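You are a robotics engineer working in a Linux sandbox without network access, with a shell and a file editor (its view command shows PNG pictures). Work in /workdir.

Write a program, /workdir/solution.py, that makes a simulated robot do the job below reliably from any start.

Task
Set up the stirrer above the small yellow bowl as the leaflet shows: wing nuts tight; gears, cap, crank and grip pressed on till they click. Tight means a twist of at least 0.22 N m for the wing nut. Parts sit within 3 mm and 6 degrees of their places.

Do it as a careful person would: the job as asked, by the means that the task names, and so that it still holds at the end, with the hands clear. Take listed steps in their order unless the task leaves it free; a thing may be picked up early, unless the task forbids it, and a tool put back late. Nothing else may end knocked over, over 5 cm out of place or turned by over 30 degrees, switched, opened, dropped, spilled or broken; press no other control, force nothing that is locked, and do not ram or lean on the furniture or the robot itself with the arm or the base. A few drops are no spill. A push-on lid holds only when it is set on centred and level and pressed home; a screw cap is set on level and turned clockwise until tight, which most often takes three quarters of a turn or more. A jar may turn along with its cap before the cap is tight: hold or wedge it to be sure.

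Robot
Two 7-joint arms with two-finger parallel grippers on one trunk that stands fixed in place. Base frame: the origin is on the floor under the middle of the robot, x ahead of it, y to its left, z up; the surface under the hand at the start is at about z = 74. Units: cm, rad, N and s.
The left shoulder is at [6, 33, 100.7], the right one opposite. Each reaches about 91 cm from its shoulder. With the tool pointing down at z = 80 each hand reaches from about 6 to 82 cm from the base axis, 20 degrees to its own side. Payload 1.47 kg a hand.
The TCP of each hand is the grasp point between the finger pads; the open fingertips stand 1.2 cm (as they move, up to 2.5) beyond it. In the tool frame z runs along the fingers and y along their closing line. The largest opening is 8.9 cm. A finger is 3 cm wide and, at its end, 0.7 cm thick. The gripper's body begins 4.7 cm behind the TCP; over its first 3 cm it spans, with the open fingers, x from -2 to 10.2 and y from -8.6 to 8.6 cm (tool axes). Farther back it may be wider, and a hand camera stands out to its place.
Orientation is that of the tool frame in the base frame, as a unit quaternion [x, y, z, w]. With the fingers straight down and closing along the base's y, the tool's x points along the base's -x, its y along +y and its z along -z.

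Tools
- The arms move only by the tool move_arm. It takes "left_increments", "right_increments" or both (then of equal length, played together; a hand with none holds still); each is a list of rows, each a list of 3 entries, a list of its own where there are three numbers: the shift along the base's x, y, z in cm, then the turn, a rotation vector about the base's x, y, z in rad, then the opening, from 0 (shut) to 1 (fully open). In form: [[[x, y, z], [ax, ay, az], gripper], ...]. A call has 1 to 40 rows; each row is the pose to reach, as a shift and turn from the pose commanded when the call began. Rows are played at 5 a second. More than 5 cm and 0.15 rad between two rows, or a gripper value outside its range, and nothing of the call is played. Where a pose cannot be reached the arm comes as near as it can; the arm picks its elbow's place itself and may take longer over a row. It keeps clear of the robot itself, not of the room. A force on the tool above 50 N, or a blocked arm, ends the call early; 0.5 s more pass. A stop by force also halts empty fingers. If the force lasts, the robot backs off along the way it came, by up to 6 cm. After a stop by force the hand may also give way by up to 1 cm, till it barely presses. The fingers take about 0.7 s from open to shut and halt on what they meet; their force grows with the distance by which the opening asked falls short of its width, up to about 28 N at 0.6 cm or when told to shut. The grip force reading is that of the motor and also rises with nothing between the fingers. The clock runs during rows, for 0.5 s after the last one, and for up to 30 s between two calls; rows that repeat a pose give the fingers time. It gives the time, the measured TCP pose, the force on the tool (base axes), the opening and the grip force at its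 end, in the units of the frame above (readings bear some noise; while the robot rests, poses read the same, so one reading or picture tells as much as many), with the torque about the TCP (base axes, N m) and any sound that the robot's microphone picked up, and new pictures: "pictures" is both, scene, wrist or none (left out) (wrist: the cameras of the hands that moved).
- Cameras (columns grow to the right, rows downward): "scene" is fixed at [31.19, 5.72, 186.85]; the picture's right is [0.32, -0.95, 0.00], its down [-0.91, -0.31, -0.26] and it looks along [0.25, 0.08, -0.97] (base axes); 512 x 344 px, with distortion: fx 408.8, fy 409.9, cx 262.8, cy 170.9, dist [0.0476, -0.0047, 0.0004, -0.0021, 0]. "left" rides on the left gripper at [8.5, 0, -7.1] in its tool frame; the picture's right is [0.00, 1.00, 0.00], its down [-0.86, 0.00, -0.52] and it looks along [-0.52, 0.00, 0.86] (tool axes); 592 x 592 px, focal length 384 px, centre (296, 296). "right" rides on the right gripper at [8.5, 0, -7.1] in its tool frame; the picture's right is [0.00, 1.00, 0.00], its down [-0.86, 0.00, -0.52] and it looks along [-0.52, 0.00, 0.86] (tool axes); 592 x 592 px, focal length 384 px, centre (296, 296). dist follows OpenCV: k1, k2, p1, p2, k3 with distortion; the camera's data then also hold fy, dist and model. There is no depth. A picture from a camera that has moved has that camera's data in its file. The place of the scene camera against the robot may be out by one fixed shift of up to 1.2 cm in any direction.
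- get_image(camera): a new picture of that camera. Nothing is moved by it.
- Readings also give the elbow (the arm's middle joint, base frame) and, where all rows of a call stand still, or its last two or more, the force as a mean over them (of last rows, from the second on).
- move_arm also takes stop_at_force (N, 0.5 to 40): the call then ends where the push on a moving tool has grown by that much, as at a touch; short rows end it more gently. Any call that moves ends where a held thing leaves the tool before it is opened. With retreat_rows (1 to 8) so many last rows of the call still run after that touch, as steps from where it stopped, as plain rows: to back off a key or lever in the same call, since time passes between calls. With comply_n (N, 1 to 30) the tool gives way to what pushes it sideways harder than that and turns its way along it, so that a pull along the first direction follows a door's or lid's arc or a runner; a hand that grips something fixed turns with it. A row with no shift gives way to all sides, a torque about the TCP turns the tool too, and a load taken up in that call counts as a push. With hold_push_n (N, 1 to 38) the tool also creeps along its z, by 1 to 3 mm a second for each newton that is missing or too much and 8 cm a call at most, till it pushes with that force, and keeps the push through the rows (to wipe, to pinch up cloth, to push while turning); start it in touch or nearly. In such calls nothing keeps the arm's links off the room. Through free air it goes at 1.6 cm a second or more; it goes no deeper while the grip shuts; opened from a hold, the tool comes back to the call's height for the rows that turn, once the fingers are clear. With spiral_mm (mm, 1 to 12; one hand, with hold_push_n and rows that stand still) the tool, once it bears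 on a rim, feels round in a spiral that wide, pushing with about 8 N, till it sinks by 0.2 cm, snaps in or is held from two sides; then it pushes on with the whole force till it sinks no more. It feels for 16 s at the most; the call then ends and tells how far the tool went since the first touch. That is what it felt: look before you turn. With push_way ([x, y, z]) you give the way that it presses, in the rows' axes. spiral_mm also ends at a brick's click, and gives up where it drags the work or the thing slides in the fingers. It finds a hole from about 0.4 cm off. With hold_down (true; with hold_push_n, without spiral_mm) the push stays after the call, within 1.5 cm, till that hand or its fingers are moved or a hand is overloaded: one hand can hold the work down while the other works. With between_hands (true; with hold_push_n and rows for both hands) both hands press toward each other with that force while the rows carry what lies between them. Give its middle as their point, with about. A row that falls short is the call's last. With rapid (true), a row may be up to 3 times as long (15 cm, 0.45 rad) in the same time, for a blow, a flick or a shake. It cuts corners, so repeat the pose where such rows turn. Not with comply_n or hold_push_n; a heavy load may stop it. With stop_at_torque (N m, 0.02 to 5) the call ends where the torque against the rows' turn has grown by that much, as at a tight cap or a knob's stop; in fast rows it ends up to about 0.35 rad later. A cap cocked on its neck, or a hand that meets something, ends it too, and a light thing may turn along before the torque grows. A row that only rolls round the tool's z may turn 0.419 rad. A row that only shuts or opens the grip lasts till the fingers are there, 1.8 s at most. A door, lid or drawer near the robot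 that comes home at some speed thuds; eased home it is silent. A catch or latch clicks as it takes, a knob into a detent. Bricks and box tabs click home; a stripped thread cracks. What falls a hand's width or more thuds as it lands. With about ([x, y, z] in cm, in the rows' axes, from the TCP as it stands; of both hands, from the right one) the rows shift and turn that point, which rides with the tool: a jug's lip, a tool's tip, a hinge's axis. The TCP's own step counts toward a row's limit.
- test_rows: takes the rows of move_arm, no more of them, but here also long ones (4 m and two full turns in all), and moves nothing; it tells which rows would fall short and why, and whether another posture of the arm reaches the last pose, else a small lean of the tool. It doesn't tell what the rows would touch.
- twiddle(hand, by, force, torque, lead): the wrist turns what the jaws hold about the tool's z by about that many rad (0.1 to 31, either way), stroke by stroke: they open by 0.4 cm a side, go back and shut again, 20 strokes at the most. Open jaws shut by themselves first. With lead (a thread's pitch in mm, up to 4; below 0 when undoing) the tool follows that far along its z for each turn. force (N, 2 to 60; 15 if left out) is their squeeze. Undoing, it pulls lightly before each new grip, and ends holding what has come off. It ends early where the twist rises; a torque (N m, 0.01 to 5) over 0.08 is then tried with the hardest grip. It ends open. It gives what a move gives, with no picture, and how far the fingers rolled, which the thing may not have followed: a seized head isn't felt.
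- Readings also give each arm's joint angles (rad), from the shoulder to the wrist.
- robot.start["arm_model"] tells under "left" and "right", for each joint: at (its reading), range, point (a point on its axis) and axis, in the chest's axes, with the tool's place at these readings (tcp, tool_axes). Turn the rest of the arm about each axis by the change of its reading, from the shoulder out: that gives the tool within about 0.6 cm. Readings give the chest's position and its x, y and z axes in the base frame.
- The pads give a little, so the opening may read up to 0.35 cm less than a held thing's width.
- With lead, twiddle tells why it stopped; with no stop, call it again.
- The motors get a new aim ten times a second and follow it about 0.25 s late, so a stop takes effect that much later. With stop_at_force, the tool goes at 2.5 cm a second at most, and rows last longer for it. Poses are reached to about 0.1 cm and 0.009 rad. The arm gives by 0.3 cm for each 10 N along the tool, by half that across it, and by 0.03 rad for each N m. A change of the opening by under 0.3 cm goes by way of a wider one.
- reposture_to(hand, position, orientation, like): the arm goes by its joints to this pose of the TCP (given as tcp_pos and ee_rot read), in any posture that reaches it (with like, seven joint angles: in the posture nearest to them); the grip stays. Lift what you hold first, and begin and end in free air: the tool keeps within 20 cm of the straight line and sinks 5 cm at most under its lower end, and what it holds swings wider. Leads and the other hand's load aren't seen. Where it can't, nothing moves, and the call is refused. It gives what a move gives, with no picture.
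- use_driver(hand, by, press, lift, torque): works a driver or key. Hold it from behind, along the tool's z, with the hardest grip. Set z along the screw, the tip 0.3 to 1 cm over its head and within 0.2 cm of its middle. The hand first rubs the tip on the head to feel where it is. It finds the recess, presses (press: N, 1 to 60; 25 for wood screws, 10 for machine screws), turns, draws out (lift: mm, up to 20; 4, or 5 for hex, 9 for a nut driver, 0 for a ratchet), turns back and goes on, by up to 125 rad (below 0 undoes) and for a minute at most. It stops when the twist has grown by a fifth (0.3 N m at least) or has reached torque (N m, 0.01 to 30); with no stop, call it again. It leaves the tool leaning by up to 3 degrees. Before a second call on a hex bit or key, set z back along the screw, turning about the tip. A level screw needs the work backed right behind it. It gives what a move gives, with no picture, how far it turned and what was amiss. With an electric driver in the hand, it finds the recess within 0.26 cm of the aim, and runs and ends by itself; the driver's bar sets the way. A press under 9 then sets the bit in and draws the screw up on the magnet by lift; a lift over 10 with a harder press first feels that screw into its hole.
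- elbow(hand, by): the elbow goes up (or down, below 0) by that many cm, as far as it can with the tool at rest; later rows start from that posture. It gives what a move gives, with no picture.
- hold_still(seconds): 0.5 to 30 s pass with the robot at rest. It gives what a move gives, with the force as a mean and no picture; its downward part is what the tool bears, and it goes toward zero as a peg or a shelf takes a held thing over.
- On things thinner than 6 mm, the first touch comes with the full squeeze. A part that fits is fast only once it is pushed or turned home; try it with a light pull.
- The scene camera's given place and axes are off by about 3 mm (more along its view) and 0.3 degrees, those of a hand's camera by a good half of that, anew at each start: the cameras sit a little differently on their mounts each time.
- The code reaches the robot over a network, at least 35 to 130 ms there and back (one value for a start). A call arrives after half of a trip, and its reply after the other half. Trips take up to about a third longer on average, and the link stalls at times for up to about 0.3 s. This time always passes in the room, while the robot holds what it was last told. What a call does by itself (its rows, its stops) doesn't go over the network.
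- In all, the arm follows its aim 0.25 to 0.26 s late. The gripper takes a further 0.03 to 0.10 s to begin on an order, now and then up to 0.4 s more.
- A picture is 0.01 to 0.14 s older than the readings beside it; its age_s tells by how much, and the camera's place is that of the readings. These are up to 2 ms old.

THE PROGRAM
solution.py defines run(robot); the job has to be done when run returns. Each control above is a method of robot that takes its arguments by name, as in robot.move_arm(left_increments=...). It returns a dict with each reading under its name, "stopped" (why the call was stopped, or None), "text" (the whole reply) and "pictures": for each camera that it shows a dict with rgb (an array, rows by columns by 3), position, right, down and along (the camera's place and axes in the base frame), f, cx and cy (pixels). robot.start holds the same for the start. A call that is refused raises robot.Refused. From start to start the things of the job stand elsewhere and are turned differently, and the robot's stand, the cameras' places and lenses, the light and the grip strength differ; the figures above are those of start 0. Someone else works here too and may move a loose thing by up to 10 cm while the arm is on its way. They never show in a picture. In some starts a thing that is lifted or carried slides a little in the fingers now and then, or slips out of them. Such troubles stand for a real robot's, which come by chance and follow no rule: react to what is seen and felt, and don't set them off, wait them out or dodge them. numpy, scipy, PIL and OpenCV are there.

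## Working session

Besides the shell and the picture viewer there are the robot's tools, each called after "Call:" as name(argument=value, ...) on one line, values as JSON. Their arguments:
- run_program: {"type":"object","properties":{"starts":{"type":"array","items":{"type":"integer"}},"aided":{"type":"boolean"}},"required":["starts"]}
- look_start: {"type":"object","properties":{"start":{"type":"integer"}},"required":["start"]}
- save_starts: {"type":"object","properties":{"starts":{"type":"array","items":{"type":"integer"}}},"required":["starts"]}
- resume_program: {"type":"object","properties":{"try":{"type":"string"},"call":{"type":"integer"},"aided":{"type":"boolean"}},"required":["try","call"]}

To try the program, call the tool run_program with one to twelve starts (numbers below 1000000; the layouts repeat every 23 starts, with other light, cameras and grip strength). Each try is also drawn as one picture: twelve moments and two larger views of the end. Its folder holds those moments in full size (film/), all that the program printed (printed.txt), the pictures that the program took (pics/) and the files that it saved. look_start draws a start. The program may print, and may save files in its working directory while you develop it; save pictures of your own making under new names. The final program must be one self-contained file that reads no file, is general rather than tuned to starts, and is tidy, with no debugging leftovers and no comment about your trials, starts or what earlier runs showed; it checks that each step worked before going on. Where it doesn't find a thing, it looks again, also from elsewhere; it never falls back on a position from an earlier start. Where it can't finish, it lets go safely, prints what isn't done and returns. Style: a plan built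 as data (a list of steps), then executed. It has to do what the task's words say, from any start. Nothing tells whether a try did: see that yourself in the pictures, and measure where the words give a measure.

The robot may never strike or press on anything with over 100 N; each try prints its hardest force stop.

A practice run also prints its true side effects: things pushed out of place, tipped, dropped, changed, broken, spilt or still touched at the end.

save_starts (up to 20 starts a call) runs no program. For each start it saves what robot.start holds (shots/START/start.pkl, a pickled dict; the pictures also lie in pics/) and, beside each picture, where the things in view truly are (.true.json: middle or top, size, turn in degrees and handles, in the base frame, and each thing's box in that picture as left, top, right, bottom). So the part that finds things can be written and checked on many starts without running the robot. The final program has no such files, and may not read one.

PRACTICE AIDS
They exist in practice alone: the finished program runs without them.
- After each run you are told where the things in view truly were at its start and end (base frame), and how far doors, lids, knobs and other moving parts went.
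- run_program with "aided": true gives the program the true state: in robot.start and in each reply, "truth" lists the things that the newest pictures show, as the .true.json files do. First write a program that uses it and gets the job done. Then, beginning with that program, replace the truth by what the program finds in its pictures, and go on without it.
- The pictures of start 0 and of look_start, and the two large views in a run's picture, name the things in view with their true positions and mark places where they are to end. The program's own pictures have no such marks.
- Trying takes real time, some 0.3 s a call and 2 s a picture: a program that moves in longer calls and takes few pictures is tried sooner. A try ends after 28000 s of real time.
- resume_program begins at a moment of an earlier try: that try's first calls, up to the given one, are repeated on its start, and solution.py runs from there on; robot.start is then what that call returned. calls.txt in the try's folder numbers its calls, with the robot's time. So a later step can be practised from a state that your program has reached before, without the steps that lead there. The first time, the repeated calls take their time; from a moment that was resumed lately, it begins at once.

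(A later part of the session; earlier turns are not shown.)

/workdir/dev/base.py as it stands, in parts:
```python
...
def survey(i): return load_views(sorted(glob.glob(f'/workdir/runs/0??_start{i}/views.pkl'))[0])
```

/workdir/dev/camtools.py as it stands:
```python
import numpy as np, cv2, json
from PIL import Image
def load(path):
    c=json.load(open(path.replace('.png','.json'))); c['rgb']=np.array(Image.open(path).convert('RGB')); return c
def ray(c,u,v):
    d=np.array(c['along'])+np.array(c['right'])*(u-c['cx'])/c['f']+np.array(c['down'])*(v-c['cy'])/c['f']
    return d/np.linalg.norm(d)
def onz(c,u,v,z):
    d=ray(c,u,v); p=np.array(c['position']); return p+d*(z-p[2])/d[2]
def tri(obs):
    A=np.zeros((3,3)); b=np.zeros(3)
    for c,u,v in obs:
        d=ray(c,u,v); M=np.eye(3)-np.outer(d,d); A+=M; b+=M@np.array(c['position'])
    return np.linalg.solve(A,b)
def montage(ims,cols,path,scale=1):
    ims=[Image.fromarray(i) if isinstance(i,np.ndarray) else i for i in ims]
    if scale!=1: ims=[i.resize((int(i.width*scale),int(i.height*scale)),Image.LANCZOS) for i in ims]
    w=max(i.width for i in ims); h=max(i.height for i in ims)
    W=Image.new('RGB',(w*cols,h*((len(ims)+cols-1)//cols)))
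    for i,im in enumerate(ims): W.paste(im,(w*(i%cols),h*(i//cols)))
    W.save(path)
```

View /workdir/pics/a.png

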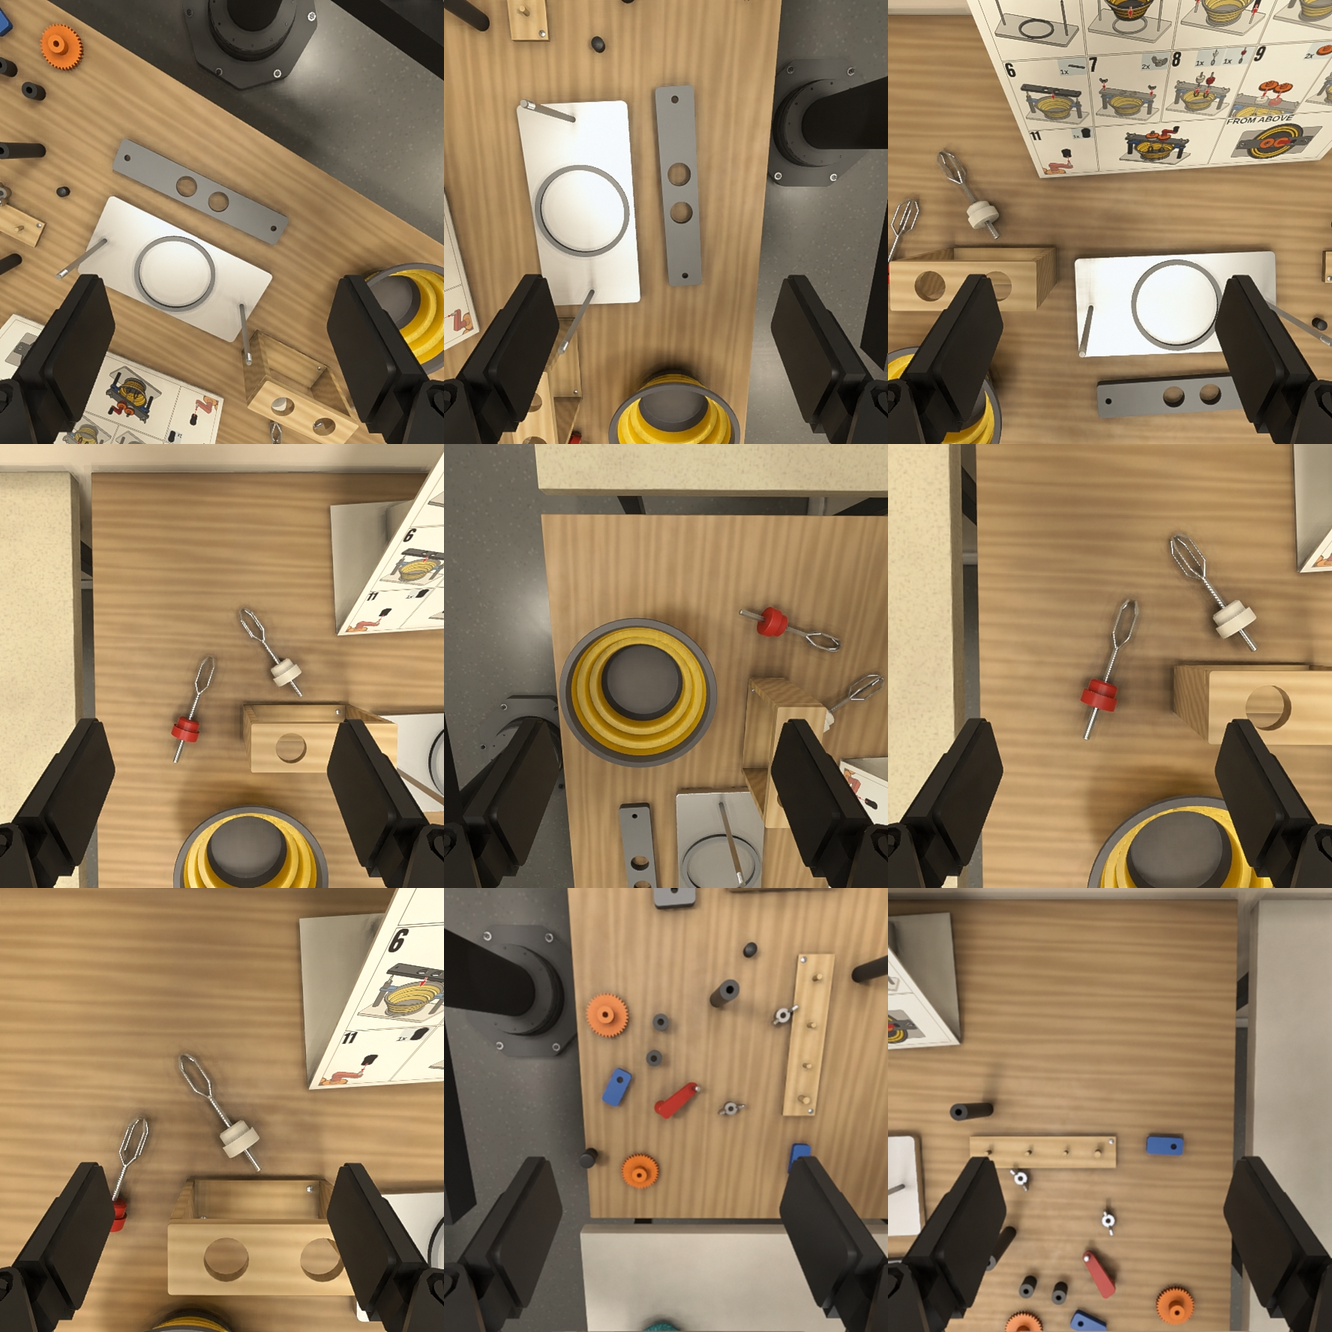

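```bash
cd /workdir; cat > dev/v2.py <<'E'
exec(open('/workdir/dev/base.py').read())
for i in (0,1,3,4,9):
    V,A=survey(i)
    print(i,{k:a.camera_offset for k,a in A.items()})
    for h in A:
        s=''
        for v in V:
            if v.arm.name!=h: continue
            logs=np.log(v.rgb+4); red,blue,light=logs[...,0]-logs[...,1],logs[...,2]-logs[...,1],logs[...,1]
            wood=(red>0.12)&(red<0.4)&(blue<-0.2)&(blue>-0.55)&(light>3.8)
            s+=' (%.2f %.2f %.2f|%.2f)'%(*[np.median(c[wood]) for c in(red,blue,light)],np.log(v.rgb.mean()))
        print('  ',h,s)
E
python dev/v2.py; sed -n 1,12p runs/008_start0/calls.txt | cut -c1-220; python - <<'E'
import json
d=json.load(open('/workdir/shots/0/pics/000_scene.true.json'))
for t in d['things'][:6]: print({k:v for k,v in t.items() if k!='box'})
E
```

```text
0 {'left': array([-0.065, -0.058,  0.006]), 'right': array([ 0.056, -0.058, -0.023])}
   left  (0.21 -0.38 4.94|4.73) (0.21 -0.37 4.96|4.77) (0.22 -0.37 4.88|4.90) (0.21 -0.36 4.97|4.92) (0.21 -0.37 4.88|4.69) (0.22 -0.37 4.94|4.83) (0.22 -0.37 4.95|4.86)
   right  (0.21 -0.32 5.00|4.74) (0.21 -0.32 4.93|4.80) (0.21 -0.33 4.85|4.86) (0.21 -0.32 4.96|4.73)
1 {'left': array([ 0.146, -0.041,  0.027]), 'right': array([-0.009,  0.08 , -0.017])}
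   left  (0.22 -0.34 4.95|4.83) (0.22 -0.33 4.91|4.76) (0.22 -0.34 4.77|4.83) (0.21 -0.32 4.97|4.90) (0.21 -0.33 5.00|4.79) (0.22 -0.34 4.96|4.86) (0.22 -0.33 4.93|4.79)
   right  (0.18 -0.30 5.02|4.76) (0.18 -0.30 4.99|4.85) (0.20 -0.32 4.66|4.76) (0.18 -0.30 5.03|4.82)
3 {'left': array([-0.049, -0.106,  0.053]), 'right': array([ 0.106, -0.03 , -0.011])}
   left  (0.21 -0.35 4.70|4.65) (0.21 -0.35 4.74|4.56) (0.21 -0.35 4.64|4.66) (0.22 -0.35 4.62|4.53) (0.21 -0.35 4.61|4.37) (0.21 -0.35 4.72|4.67) (0.22 -0.35 4.63|4.52)
   right  (0.18 -0.34 4.89|4.67) (0.19 -0.35 4.81|4.72) (0.19 -0.34 4.73|4.72) (0.19 -0.34 4.82|4.55)
4 {'left': array([0.078, 0.093, 0.037]), 'right': array([-0.106,  0.1  , -0.035])}
   left  (0.22 -0.35 4.62|4.66) (0.21 -0.34 4.84|4.66) (0.21 -0.34 4.72|4.76) (0.21 -0.34 4.64|4.59) (0.21 -0.34 4.80|4.59) (0.22 -0.34 4.64|4.62) (0.22 -0.34 4.61|4.71)
   right  (0.17 -0.28 4.97|4.76) (0.17 -0.28 4.92|4.82) (0.18 -0.28 4.80|4.86) (0.17 -0.28 4.85|4.61)
9 {'left': array([-0.036, -0.134,  0.075]), 'right': array([ 0.127, -0.003,  0.008])}
   left  (0.21 -0.31 4.87|4.72) (0.21 -0.31 4.92|4.69) (0.21 -0.30 4.90|4.92) (0.22 -0.31 4.83|4.74) (0.21 -0.31 4.91|4.67) (0.22 -0.31 4.75|4.63) (0.22 -0.31 4.80|4.67)
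   right  (0.21 -0.33 4.94|4.65) (0.21 -0.32 4.90|4.80) (0.22 -0.32 4.76|4.80) (0.22 -0.33 4.84|4.55)
1 1.2 s move_arm
2 2.2 s move_arm
3 4.9 s reposture_to
4 6.3 s reposture_to
5 6.4 s get_image
6 8.3 s reposture_to
7 8.4 s get_image
8 11.1 s reposture_to
9 11.1 s get_image
10 13.4 s reposture_to
11 13.5 s get_image
12 17.0 s reposture_to
{'name': 'stirrer base', 'centre': [66.4, 17.7, 81.7], 'size': [30.0, 15.0, 15.4], 'yaw': -88.0, 'tilt': 0, 'foot_top_z': [74.0, 89.4]}
{'name': 'small folding bowl', 'centre': [53.0, 51.7, 78.1], 'size': [20.2, 20.2, 8.2], 'yaw': 80.0, 'tilt': 0, 'foot_top_z': [74.0, 82.2]}
{'name': 'stirrer bridge', 'centre': [52.3, 15.0, 74.6], 'size': [29.0, 5.2, 1.2], 'yaw': 94.0, 'tilt': 0, 'foot_top_z': [74.0, 75.2]}
{'name': 'red beater', 'centre': [74.4, 59.7, 75.7], 'size': [4.0, 4.0, 16.5], 'yaw': -103.0, 'tilt': 85, 'foot_top_z': [72.1, 79.3]}
{'name': 'long pillar', 'centre': [59.3, -10.5, 78.1], 'size': [2.2, 2.2, 8.1], 'yaw': -44.0, 'tilt': 0, 'foot_top_z': [74.0, 82.1]}
{'name': 'rim clamp', 'centre': [44.9, -22.7, 74.5], 'size': [5.4, 2.6, 1.0], 'yaw': -117.0, 'tilt': 0, 'foot_top_z': [74.0, 75.0]}
```

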